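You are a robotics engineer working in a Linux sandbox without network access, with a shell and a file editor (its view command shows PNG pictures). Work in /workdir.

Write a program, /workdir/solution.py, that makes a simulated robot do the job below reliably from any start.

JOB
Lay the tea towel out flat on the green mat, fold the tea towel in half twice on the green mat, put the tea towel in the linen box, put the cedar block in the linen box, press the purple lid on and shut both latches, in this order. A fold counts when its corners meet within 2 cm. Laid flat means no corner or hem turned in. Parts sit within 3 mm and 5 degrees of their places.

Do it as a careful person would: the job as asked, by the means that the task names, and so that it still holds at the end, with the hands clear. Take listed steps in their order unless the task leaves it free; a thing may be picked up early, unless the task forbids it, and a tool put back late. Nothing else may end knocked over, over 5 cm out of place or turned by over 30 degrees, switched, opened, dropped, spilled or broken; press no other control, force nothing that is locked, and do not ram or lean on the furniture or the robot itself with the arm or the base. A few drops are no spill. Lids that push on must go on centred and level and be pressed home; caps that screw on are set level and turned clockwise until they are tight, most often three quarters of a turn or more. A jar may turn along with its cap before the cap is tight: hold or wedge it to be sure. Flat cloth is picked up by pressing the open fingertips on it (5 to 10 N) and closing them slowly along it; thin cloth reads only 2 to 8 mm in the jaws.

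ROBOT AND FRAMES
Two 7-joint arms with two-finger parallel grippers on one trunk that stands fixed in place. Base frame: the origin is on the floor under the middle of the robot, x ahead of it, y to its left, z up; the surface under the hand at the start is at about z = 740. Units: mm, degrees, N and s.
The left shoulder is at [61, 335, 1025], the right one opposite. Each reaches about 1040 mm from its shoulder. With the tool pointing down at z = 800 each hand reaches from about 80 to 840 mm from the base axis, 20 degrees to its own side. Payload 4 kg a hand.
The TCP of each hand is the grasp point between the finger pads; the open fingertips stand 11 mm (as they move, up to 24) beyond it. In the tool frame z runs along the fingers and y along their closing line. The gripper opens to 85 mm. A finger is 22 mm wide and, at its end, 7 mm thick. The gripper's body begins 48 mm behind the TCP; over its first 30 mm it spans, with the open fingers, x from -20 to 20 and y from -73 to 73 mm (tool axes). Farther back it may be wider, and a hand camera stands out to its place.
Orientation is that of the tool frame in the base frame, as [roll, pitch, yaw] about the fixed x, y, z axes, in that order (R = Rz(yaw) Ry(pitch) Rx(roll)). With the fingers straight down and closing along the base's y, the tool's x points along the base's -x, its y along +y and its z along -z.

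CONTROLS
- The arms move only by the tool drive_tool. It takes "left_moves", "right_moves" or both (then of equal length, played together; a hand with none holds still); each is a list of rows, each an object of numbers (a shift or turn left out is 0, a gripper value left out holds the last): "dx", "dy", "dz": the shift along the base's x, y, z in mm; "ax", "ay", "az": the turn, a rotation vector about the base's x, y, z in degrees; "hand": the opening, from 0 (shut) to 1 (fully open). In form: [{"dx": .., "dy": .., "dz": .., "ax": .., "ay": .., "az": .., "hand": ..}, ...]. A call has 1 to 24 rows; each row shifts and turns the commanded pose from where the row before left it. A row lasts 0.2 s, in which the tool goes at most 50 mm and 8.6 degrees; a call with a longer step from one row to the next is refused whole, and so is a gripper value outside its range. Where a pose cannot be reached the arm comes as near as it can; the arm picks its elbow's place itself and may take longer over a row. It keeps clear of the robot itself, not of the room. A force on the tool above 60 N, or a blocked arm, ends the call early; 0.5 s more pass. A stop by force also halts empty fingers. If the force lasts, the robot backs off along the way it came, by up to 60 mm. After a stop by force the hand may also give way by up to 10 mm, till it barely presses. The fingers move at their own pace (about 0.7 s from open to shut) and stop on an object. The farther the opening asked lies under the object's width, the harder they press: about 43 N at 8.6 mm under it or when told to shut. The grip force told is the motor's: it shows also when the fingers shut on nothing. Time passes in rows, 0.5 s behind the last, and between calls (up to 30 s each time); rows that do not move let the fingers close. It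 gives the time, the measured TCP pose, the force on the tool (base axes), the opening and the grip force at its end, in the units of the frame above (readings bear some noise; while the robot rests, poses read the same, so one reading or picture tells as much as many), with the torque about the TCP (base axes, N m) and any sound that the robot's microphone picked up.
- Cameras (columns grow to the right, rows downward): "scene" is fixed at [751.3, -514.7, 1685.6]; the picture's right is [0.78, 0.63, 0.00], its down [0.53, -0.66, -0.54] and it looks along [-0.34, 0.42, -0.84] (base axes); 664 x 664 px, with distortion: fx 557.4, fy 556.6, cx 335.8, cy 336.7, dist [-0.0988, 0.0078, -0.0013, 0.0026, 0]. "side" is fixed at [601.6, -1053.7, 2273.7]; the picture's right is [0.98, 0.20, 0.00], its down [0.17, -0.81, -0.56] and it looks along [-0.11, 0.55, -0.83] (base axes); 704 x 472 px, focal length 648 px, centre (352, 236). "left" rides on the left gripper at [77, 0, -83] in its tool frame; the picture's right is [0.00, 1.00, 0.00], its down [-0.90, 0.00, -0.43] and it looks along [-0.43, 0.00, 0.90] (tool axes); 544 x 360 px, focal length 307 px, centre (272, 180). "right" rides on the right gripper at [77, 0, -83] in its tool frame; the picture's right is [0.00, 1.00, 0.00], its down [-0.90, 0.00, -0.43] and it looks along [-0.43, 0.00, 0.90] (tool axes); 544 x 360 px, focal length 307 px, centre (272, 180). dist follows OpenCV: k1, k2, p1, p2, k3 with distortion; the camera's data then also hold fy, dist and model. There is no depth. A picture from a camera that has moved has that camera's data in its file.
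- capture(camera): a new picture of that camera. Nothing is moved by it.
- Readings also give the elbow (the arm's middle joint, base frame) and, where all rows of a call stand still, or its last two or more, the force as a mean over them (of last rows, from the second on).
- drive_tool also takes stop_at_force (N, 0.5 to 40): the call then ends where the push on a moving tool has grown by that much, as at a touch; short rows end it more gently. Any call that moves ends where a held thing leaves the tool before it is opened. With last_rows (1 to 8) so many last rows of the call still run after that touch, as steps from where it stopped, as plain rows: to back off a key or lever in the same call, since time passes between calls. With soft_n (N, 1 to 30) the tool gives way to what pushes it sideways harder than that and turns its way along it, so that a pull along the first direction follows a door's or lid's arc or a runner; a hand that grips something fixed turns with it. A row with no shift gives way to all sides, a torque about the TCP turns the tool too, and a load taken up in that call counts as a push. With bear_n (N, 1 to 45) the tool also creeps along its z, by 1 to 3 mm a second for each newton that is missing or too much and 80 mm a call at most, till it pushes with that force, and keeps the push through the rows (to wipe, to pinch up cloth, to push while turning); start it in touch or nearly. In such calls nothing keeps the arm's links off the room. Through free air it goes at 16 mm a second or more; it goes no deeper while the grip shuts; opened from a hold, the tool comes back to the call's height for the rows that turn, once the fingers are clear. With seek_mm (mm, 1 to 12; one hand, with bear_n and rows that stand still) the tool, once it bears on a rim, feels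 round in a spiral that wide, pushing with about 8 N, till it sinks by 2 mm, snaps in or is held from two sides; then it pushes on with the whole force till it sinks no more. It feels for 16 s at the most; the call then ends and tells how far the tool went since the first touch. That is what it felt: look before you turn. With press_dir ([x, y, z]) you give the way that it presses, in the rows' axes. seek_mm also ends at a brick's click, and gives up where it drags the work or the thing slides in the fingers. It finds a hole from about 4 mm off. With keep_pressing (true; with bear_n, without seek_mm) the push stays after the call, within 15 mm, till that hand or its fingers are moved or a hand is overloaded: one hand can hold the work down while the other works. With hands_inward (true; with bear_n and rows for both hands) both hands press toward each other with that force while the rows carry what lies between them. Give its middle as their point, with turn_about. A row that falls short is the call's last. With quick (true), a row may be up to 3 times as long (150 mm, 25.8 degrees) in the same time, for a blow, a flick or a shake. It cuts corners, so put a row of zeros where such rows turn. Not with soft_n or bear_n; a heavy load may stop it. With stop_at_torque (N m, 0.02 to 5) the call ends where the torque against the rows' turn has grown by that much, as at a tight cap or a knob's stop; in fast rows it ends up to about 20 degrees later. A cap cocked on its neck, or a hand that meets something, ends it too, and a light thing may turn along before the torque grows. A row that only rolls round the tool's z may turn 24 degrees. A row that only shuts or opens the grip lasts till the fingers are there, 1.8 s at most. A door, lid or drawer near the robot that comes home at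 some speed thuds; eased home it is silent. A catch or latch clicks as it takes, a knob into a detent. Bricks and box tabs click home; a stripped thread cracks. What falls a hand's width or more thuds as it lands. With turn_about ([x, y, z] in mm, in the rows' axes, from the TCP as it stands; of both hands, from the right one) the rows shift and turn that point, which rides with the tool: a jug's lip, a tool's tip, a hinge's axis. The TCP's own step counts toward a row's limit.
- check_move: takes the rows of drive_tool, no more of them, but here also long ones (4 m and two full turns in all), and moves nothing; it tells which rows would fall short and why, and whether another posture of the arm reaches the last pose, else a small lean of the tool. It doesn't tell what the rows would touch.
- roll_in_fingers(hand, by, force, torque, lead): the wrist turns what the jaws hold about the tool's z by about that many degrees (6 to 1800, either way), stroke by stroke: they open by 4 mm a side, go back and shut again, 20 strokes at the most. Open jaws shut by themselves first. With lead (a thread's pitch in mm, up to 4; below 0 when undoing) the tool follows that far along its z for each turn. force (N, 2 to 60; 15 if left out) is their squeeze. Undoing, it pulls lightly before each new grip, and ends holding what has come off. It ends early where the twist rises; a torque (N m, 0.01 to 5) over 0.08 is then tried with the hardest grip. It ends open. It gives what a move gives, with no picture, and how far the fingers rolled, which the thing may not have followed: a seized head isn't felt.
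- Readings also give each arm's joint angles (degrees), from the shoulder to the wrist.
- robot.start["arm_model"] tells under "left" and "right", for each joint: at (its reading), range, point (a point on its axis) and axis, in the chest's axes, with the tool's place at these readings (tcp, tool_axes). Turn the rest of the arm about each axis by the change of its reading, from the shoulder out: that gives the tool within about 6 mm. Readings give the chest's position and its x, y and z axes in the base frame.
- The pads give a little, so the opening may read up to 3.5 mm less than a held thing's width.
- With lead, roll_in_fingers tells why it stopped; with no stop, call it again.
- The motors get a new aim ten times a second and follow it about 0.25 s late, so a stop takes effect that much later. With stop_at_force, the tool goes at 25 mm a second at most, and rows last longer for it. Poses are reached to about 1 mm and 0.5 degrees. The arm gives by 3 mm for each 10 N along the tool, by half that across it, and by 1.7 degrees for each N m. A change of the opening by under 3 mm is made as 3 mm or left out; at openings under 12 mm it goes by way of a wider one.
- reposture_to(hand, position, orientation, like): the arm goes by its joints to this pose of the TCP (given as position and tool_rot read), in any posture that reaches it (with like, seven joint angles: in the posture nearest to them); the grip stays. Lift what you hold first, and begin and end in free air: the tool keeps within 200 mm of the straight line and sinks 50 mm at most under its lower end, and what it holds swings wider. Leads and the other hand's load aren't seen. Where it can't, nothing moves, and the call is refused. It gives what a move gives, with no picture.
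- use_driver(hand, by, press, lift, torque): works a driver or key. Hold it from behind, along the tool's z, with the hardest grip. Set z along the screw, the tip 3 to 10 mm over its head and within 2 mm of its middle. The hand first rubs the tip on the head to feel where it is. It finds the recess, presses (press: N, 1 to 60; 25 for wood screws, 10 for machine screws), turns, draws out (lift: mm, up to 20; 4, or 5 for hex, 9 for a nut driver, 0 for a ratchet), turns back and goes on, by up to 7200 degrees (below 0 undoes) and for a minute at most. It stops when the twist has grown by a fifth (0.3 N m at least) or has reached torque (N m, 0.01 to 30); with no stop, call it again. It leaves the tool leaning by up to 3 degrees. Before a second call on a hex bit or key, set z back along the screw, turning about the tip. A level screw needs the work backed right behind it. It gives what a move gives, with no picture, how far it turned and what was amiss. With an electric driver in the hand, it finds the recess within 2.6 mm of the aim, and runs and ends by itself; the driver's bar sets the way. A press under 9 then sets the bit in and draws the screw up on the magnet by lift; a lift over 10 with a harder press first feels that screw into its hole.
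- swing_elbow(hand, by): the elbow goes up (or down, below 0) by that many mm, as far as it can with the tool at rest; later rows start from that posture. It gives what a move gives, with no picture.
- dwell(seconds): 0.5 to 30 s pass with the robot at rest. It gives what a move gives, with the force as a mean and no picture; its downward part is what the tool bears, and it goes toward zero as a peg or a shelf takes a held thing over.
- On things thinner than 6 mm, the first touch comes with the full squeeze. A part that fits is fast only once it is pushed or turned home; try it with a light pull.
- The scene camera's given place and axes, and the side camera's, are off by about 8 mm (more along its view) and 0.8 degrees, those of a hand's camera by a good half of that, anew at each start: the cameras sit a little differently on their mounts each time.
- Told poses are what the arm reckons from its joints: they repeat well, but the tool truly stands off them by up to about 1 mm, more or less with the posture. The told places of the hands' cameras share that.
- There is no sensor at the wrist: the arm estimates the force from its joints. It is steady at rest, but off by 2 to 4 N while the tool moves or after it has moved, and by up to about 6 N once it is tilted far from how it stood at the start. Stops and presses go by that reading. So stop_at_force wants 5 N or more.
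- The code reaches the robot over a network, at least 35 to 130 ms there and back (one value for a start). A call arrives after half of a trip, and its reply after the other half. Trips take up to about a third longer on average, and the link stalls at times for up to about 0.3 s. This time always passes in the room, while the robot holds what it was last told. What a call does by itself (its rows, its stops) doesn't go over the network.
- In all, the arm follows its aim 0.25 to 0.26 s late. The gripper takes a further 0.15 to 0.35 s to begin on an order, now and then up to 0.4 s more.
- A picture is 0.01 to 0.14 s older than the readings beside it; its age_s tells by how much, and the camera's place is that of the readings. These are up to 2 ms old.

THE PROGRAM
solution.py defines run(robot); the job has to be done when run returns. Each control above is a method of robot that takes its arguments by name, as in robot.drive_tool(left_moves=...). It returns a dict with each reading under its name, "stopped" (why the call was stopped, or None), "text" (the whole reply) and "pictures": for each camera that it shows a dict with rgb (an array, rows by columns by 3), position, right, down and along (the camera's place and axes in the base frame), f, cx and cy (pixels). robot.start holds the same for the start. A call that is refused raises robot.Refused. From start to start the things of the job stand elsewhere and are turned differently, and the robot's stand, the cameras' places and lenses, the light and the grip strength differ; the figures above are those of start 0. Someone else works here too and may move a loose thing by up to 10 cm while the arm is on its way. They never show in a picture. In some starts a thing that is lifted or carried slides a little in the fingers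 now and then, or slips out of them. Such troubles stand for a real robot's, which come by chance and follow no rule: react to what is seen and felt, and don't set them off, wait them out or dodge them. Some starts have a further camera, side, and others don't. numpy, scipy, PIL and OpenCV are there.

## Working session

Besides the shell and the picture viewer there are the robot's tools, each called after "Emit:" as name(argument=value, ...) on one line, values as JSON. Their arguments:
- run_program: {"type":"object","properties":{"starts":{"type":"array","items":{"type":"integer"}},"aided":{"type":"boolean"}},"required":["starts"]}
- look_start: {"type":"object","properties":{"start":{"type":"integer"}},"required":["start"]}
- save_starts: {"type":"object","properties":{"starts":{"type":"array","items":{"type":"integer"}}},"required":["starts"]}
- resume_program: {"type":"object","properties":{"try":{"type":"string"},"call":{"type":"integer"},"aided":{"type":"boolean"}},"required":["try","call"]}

Start 0 reads:
time_s: 0.0
left_position: [443.0, 123.0, 1104.9]
left_tool_rot: [-180.0, 0.0, -180.0]
left_ft_force: [0.0, 0.0, 0.0]
left_torque: [0.0, 0.0, 0.0]
left_gripper_width: 85.3
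left_gripper_force: 0.2
left_joint angles: [7.7, 19.4, -30.5, 74.9, 9.7, 88.3, 142.9]
left_elbow: [196.1, 318.1, 1423.1]
right_position: [404.0, -219.6, 1111.4]
right_tool_rot: [-180.0, 0.1, -179.9]
right_ft_force: [0.0, 0.0, 0.0]
right_torque: [0.0, 0.0, 0.0]
right_gripper_width: 85.3
right_gripper_force: 0.0
right_joint angles: [-37.1, 19.1, -75.3, 86.1, 18.5, 88.9, 142.2]
right_elbow: [159.0, -417.0, 1424.0]
chest position: [-0.0, -0.0, 1024.8]
chest axes: [[1.0, 0.0004, 0.0], [-0.0004, 1.0, 0.0], [0.0, 0.0, 1.0]]
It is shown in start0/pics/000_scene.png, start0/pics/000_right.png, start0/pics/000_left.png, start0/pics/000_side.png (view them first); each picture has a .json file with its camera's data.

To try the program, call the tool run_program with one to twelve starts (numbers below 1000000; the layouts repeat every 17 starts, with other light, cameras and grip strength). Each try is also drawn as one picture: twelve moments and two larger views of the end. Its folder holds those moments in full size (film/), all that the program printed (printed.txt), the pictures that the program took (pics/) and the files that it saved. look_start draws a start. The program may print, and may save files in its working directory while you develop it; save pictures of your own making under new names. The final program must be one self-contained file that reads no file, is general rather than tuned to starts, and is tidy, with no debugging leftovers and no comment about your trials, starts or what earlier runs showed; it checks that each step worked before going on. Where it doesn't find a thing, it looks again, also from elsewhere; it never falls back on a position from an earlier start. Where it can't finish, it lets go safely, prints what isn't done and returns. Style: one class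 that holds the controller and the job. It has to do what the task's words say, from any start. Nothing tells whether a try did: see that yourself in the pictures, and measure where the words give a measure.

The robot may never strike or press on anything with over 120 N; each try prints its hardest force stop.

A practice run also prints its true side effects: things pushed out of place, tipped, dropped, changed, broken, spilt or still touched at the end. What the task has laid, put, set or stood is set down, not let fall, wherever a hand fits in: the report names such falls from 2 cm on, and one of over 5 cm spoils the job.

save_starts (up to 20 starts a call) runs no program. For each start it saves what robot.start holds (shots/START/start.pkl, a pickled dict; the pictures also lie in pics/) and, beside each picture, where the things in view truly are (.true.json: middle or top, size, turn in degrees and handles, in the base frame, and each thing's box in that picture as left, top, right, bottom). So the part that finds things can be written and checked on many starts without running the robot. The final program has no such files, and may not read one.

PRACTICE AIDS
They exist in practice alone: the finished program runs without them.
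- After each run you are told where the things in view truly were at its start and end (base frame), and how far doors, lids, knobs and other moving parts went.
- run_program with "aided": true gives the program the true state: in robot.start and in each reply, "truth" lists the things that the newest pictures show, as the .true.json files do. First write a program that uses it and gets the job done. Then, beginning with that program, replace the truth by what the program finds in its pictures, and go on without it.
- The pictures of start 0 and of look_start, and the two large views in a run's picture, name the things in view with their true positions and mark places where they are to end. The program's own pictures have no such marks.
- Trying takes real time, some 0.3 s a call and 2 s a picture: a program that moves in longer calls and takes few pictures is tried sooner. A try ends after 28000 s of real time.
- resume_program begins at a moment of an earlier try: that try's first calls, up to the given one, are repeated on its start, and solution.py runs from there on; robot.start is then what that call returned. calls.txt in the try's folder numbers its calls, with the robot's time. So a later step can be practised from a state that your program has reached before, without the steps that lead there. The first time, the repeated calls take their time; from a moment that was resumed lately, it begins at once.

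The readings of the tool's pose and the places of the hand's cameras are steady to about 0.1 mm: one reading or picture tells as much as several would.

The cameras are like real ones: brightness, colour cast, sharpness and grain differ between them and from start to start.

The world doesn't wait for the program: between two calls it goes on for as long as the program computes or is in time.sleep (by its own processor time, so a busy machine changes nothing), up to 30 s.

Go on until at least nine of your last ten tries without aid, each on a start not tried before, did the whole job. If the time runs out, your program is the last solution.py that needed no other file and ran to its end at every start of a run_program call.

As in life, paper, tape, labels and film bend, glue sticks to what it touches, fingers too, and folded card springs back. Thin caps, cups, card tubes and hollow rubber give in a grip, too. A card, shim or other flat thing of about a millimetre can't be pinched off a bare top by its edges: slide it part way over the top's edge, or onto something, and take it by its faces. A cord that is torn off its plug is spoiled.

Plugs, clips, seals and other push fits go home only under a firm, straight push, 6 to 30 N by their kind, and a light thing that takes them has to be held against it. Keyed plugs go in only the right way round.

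```bash
cd /workdir; ls -laR . | head -50; cat start0/pics/*.json; nproc; free -g; python3 -c "import cv2, numpy, scipy; print(cv2.__version__, numpy.__version__, scipy.__version__)"; pip list 2>/dev/null
```

```text
.:
total 16
drwxr-xr-x  4 agent agent 4096 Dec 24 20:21 .
drwxr-xr-x 22 root  root  4096 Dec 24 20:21 ..
drwxr-xr-x  2 agent agent 4096 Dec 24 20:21 pics
drwxr-xr-x  3 agent agent 4096 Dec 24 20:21 start0

./pics:
total 8
drwxr-xr-x 2 agent agent 4096 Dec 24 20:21 .
drwxr-xr-x 4 agent agent 4096 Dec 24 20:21 ..

./start0:
total 12
drwxr-xr-x 3 agent agent 4096 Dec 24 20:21 .
drwxr-xr-x 4 agent agent 4096 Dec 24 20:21 ..
drwxr-xr-x 2 agent agent 4096 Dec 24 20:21 pics

./start0/pics:
total 1556
drwxr-xr-x 2 agent agent   4096 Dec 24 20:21 .
drwxr-xr-x 3 agent agent   4096 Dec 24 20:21 ..
-rw-r--r-- 1 agent agent    194 Jan  1  1970 000_left.json
-rw-r--r-- 1 agent agent 277091 Jan  1  1970 000_left.png
-rw-r--r-- 1 agent agent    193 Jan  1  1970 000_right.json
-rw-r--r-- 1 agent agent 261754 Jan  1  1970 000_right.png
-rw-r--r-- 1 agent agent    275 Jan  1  1970 000_scene.json
-rw-r--r-- 1 agent agent 541158 Jan  1  1970 000_scene.png
-rw-r--r-- 1 agent agent    195 Jan  1  1970 000_side.json
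-rw-r--r-- 1 agent agent 480646 Jan  1  1970 000_side.png
{"position": [365.2, 122.8, 1186.9], "right": [-0.0007, 1.0, -0.0001], "down": [0.9025, 0.0007, 0.4308], "along": [0.4308, 0.0002, -0.9025], "f": 307.2, "cx": 272.0, "cy": 180.0, "age_s": 0.041}{"position": [327.3, -220.1, 1193.7], "right": [-0.0014, 1.0, 0.0005], "down": [0.9022, 0.001, 0.4312], "along": [0.4312, 0.0011, -0.9022], "f": 307.2, "cx": 272.0, "cy": 180.0, "age_s": 0.044}{"position": [751.3, -514.7, 1685.6], "right": [0.7802, 0.6256, 0.0], "down": [0.5261, -0.6561, -0.5411], "along": [-0.3385, 0.4222, -0.8409], "f": 557.4, "cx": 335.8, "cy": 336.7, "fy": 556.6, "dist": [-0.0988, 0.0078, -0.0013, 0.0026, 0], "model": "radial", "age_s": 0.038}{"position": [601.6, -1053.7, 2273.7], "right": [0.9796, 0.2011, 0.0], "down": [0.1669, -0.8131, -0.5577], "along": [-0.1122, 0.5463, -0.83], "f": 648.4, "cx": 352.0, "cy": 236.0, "age_s": 0.037}2
               total        used        free      shared  buff/cache   available
Mem:               3           0           3           0           0           3
Swap:              0           0           0
4.12.0 2.3.5 1.16.1
```

View /workdir/start0/pics/000_scene.png

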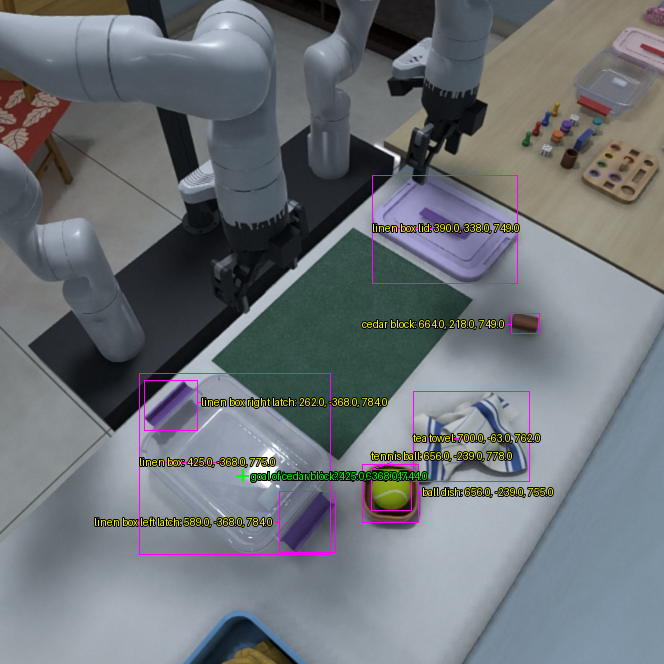

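View /workdir/start0/pics/000_side.png

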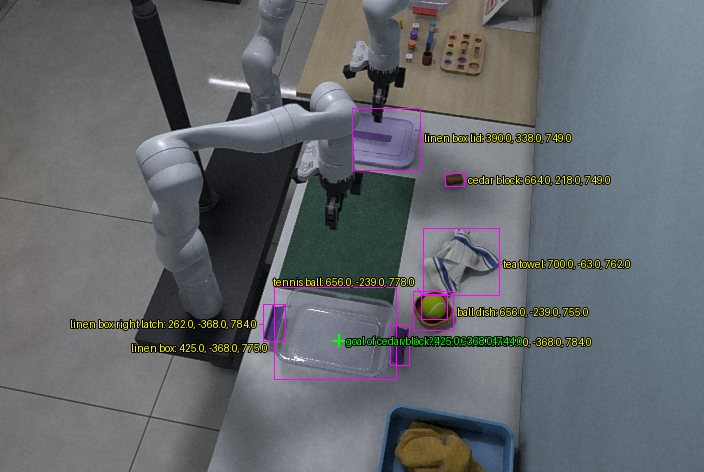

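View /workdir/start0/pics/000_left.png

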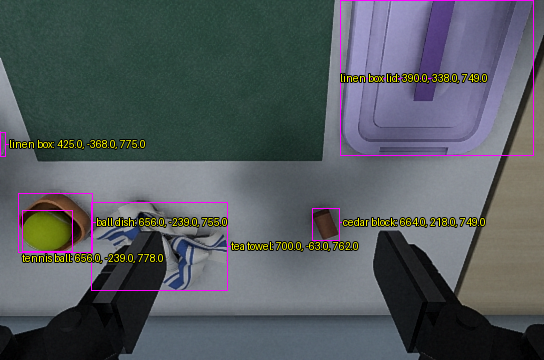

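View /workdir/start0/pics/000_right.png

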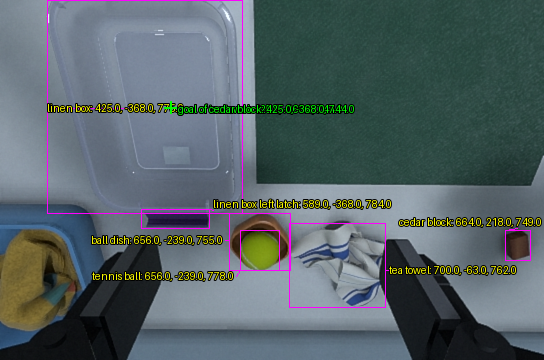

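Emit:
save_starts(starts=[0,1,2,3,4,5,6,7,8,9,10,11,12,13,14,15,16])

```text
shots/0: start.pkl, pics/000_scene.true.json, pics/000_right.true.json, pics/000_left.true.json, pics/000_side.true.json
shots/1: start.pkl, pics/000_scene.true.json, pics/000_right.true.json, pics/000_left.true.json, pics/000_side.true.json
shots/2: start.pkl, pics/000_scene.true.json, pics/000_right.true.json, pics/000_left.true.json, pics/000_side.true.json
shots/3: start.pkl, pics/000_scene.true.json, pics/000_right.true.json, pics/000_left.true.json, pics/000_side.true.json
shots/4: start.pkl, pics/000_scene.true.json, pics/000_right.true.json, pics/000_left.true.json, pics/000_side.true.json
shots/5: start.pkl, pics/000_scene.true.json, pics/000_right.true.json, pics/000_left.true.json, pics/000_side.true.json
shots/6: start.pkl, pics/000_scene.true.json, pics/000_right.true.json, pics/000_left.true.json, pics/000_side.true.json
shots/7: start.pkl, pics/000_scene.true.json, pics/000_right.true.json, pics/000_left.true.json, pics/000_side.true.json
shots/8: start.pkl, pics/000_scene.true.json, pics/000_right.true.json, pics/000_left.true.json, pics/000_side.true.json
shots/9: start.pkl, pics/000_scene.true.json, pics/000_right.true.json, pics/000_left.true.json, pics/000_side.true.json
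shots/10: start.pkl, pics/000_scene.true.json, pics/000_right.true.json, pics/000_left.true.json, pics/000_side.true.json
shots/11: start.pkl, pics/000_scene.true.json, pics/000_right.true.json, pics/000_left.true.json, pics/000_side.true.json
shots/12: start.pkl, pics/000_scene.true.json, pics/000_right.true.json, pics/000_left.true.json, pics/000_side.true.json
shots/13: start.pkl, pics/000_scene.true.json, pics/000_right.true.json, pics/000_left.true.json, pics/000_side.true.json
shots/14: start.pkl, pics/000_scene.true.json, pics/000_right.true.json, pics/000_left.true.json, pics/000_side.true.json
shots/15: start.pkl, pics/000_scene.true.json, pics/000_right.true.json, pics/000_left.true.json, pics/000_side.true.json
shots/16: start.pkl, pics/000_scene.true.json, pics/000_right.true.json, pics/000_left.true.json, pics/000_side.true.json
```

```bash
cd /workdir; ls -R shots/0; cat shots/0/pics/000_scene.true.json; echo; python3 -c "
import pickle
d=pickle.load(open('shots/0/start.pkl','rb'))
for k,v in d.items():
    if k=='pictures':
        for c,p in v.items(): print(c,{a:(b if a!='rgb' else b.shape) for a,b in p.items()})
    else: print(k,':',v)
"
```

```text
shots/0:
pics
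start.pkl

shots/0/pics:
000_left.json
000_left.png
000_left.true.json
000_right.json
000_right.png
000_right.true.json
000_scene.json
000_scene.png
000_scene.true.json
000_side.json
000_side.png
000_side.true.json
{"time_s": 0.0, "things": [{"name": "tea towel", "centre": [700.0, -63.0, 762.0], "corners": [[611.0, -100.0, 769.0], [682.0, -189.0, 742.0], [816.0, -41.0, 741.0], [710.0, 43.0, 741.0]], "top_z": 811.0, "own_corners": [[757.0, 39.0, 742.0], [650.0, -60.0, 741.0], [682.0, -189.0, 742.0], [801.0, -45.0, 741.0]], "lies_open": 0.24, "box": [413, 391, 529, 481]}, {"name": "green mat", "top": [390.0, -20.0, 743.0], "size": [450.0, 320.0], "yaw": -90.0}, {"name": "linen box", "top": [425.0, -368.0, 744.0], "size": [232.0, 170.0], "yaw": -180.0}, {"name": "cedar block", "centre": [664.0, 218.0, 749.0], "size": [50.0, 30.0, 18.0], "yaw": -156.0, "tilt": 0, "foot_top_z": [740.0, 758.0], "box": [511, 313, 539, 333]}, {"name": "linen box lid", "centre": [390.0, 338.0, 749.0], "size": [290.0, 220.0, 19.0], "yaw": -180.0, "tilt": 0, "foot_top_z": [740.0, 759.0], "box": [372, 175, 517, 283]}, {"name": "linen box", "centre": [425.0, -368.0, 775.0], "size": [282.0, 212.0, 70.0], "yaw": -180.0, "tilt": 0, "foot_top_z": [740.0, 810.0], "box": [139, 373, 330, 554]}, {"name": "linen box right latch", "centre": [262.0, -368.0, 784.0], "handles": [[256.0, -368.0, 779.0]], "moves": "turns", "axis": [0.0, -1.0, 0.0], "pivot": [277.0, -368.0, 790.0], "now": 118.0, "shut_open": [0.0, 120.0], "box": [144, 380, 197, 430]}, {"name": "linen box left latch", "centre": [589.0, -368.0, 784.0], "handles": [[594.0, -368.0, 779.0]], "moves": "turns", "axis": [0.0, 1.0, 0.0], "pivot": [573.0, -368.0, 790.0], "now": 118.0, "shut_open": [0.0, 120.0], "box": [279, 491, 335, 552]}, {"name": "tennis ball",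 "centre": [656.0, -239.0, 778.0], "size": [66.0, 66.0, 66.0], "yaw": 125.0, "tilt": 0, "foot_top_z": [745.0, 811.0], "box": [371, 469, 411, 510]}, {"name": "ball dish", "centre": [656.0, -239.0, 755.0], "size": [92.0, 92.0, 30.0], "yaw": -55.0, "tilt": 0, "foot_top_z": [740.0, 770.0], "box": [362, 464, 418, 522]}]}
stopped : None
text : time_s: 0.0
left_position: [443.0, 123.0, 1104.9]
left_tool_rot: [-180.0, 0.0, -180.0]
left_ft_force: [0.0, 0.0, 0.0]
left_torque: [0.0, 0.0, 0.0]
left_gripper_width: 85.3
left_gripper_force: 0.2
left_joint angles: [7.7, 19.4, -30.5, 74.9, 9.7, 88.3, 142.9]
left_elbow: [196.1, 318.1, 1423.1]
right_position: [404.0, -219.6, 1111.4]
right_tool_rot: [-180.0, 0.1, -179.9]
right_ft_force: [0.0, 0.0, 0.0]
right_torque: [0.0, 0.0, 0.0]
right_gripper_width: 85.3
right_gripper_force: 0.0
right_joint angles: [-37.1, 19.1, -75.3, 86.1, 18.5, 88.9, 142.2]
right_elbow: [159.0, -417.0, 1424.0]
chest position: [-0.0, -0.0, 1024.8]
chest axes: [[1.0, 0.0004, 0.0], [-0.0004, 1.0, 0.0], [0.0, 0.0, 1.0]]
time_s : 0.0
left_position : [443.0, 123.0, 1104.9]
left_tool_rot : [-180.0, 0.0, -180.0]
left_ft_force : [0.0, 0.0, 0.0]
left_torque : [0.0, 0.0, 0.0]
left_gripper_width : 85.3
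left_gripper_force : 0.2
left_joint angles : [7.7, 19.4, -30.5, 74.9, 9.7, 88.3, 142.9]
left_elbow : [196.1, 318.1, 1423.1]
right_position : [404.0, -219.6, 1111.4]
right_tool_rot : [-180.0, 0.1, -179.9]
right_ft_force : [0.0, 0.0, 0.0]
right_torque : [0.0, 0.0, 0.0]
right_gripper_width : 85.3
right_gripper_force : 0.0
right_joint angles : [-37.1, 19.1, -75.3, 86.1, 18.5, 88.9, 142.2]
right_elbow : [159.0, -417.0, 1424.0]
chest position : [-0.0, -0.0, 1024.8]
chest axes : [[1.0, 0.0004, 0.0], [-0.0004, 1.0, 0.0], [0.0, 0.0, 1.0]]
scene {'position': array([ 751.3, -514.7, 1685.6]), 'right': array([0.7802, 0.6256, 0.    ]), 'down': array([ 0.5261, -0.6561, -0.5411]), 'along': array([-0.3385,  0.4222, -0.8409]), 'f': 557.4, 'cx': 335.8, 'cy': 336.7, 'fy': 556.6, 'dist': array([-0.0988,  0.0078, -0.0013,  0.0026,  0.    ]), 'model': 'radial', 'age_s': 0.038, 'rgb': (664, 664, 3)}
right {'position': array([ 327.3, -220.1, 1193.7]), 'right': array([-1.4e-03,  1.0e+00,  5.0e-04]), 'down': array([0.9022, 0.001 , 0.4312]), 'along': array([ 0.4312,  0.0011, -0.9022]), 'f': 307.2, 'cx': 272.0, 'cy': 180.0, 'age_s': 0.044, 'rgb': (360, 544, 3)}
left {'position': array([ 365.2,  122.8, 1186.9]), 'right': array([-7.e-04,  1.e+00, -1.e-04]), 'down': array([9.025e-01, 7.000e-04, 4.308e-01]), 'along': array([ 4.308e-01,  2.000e-04, -9.025e-01]), 'f': 307.2, 'cx': 272.0, 'cy': 180.0, 'age_s': 0.041, 'rgb': (360, 544, 3)}
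side {'position': array([  601.6, -1053.7,  2273.7]), 'right': array([0.9796, 0.2011, 0.    ]), 'down': array([ 0.1669, -0.8131, -0.5577]), 'along': array([-0.1122,  0.5463, -0.83  ]), 'f': 648.4, 'cx': 352.0, 'cy': 236.0, 'age_s': 0.037, 'rgb': (472, 704, 3)}
arm_model : {'left': {'at': [7.73, 19.38, -30.5, 74.87, 9.71, 88.26, 142.91], 'range': [[-175.0, 175.0], [-126.0, 126.0], [-175.0, 175.0], [2.0, 145.0], [-175.0, 175.0], [-117.0, 117.0], [-175.0, 175.0]], 'point': [[60.0, 330.0, -128.4], [60.7, 335.3, 0.0], [130.8, 332.3, 198.5], [196.2, 317.8, 398.0], [358.6, 187.2, 392.8], [443.0, 123.2, 389.7], [443.0, 123.1, 222.2]], 'axis': [[0.0, 0.0, -1.0], [0.1345, 0.9909, 0.0], [0.3289, -0.0446, 0.9433], [0.5903, 0.7894, -0.1684], [0.7974, -0.6026, -0.0299], [0.6029, 0.7978, 0.0002], [0.0005, -0.0001, -1.0]], 'slides': [False, False, False, False, False, False, False], 'tcp': [443.0, 123.1, 80.2], 'tool_axes': [[-1.0, -0.0001, -0.0004], [-0.0001, 1.0, -0.0001], [0.0005, -0.0001, -1.0]]}, 'right': {'at': [-37.08, 19.09, -75.34, 86.08, 18.46, 88.91, 142.24], 'range': [[-175.0, 175.0], [-126.0, 126.0], [-175.0, 175.0], [2.0, 145.0], [-175.0, 175.0], [-117.0, 117.0], [-175.0, 175.0]], 'point': [[60.0, -330.0, -128.4], [56.8, -334.3, 0.0], [107.8, -380.9, 198.8], [159.0, -417.5, 399.6], [320.0, -285.0, 397.9], [403.6, -220.0, 396.0], [403.7, -219.8, 228.6]], 'axis': [[0.0, 0.0, 1.0], [0.6029, 0.7978, 0.0], [-0.261, 0.1972, -0.945], [-0.5768, 0.7531, 0.3164], [-0.7901, -0.6127, 0.0179], [-0.6128, 0.7902, -0.0002], [-0.0009, -0.0005, 1.0]], 'slides': [False, False, False, False, False, False, False], 'tcp': [403.8, -219.7, 86.5], 'tool_axes': [[-1.0, -0.0006, -0.0009], [-0.0006, 1.0, 0.0005], [0.0009, 0.0005, -1.0]]}}
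```

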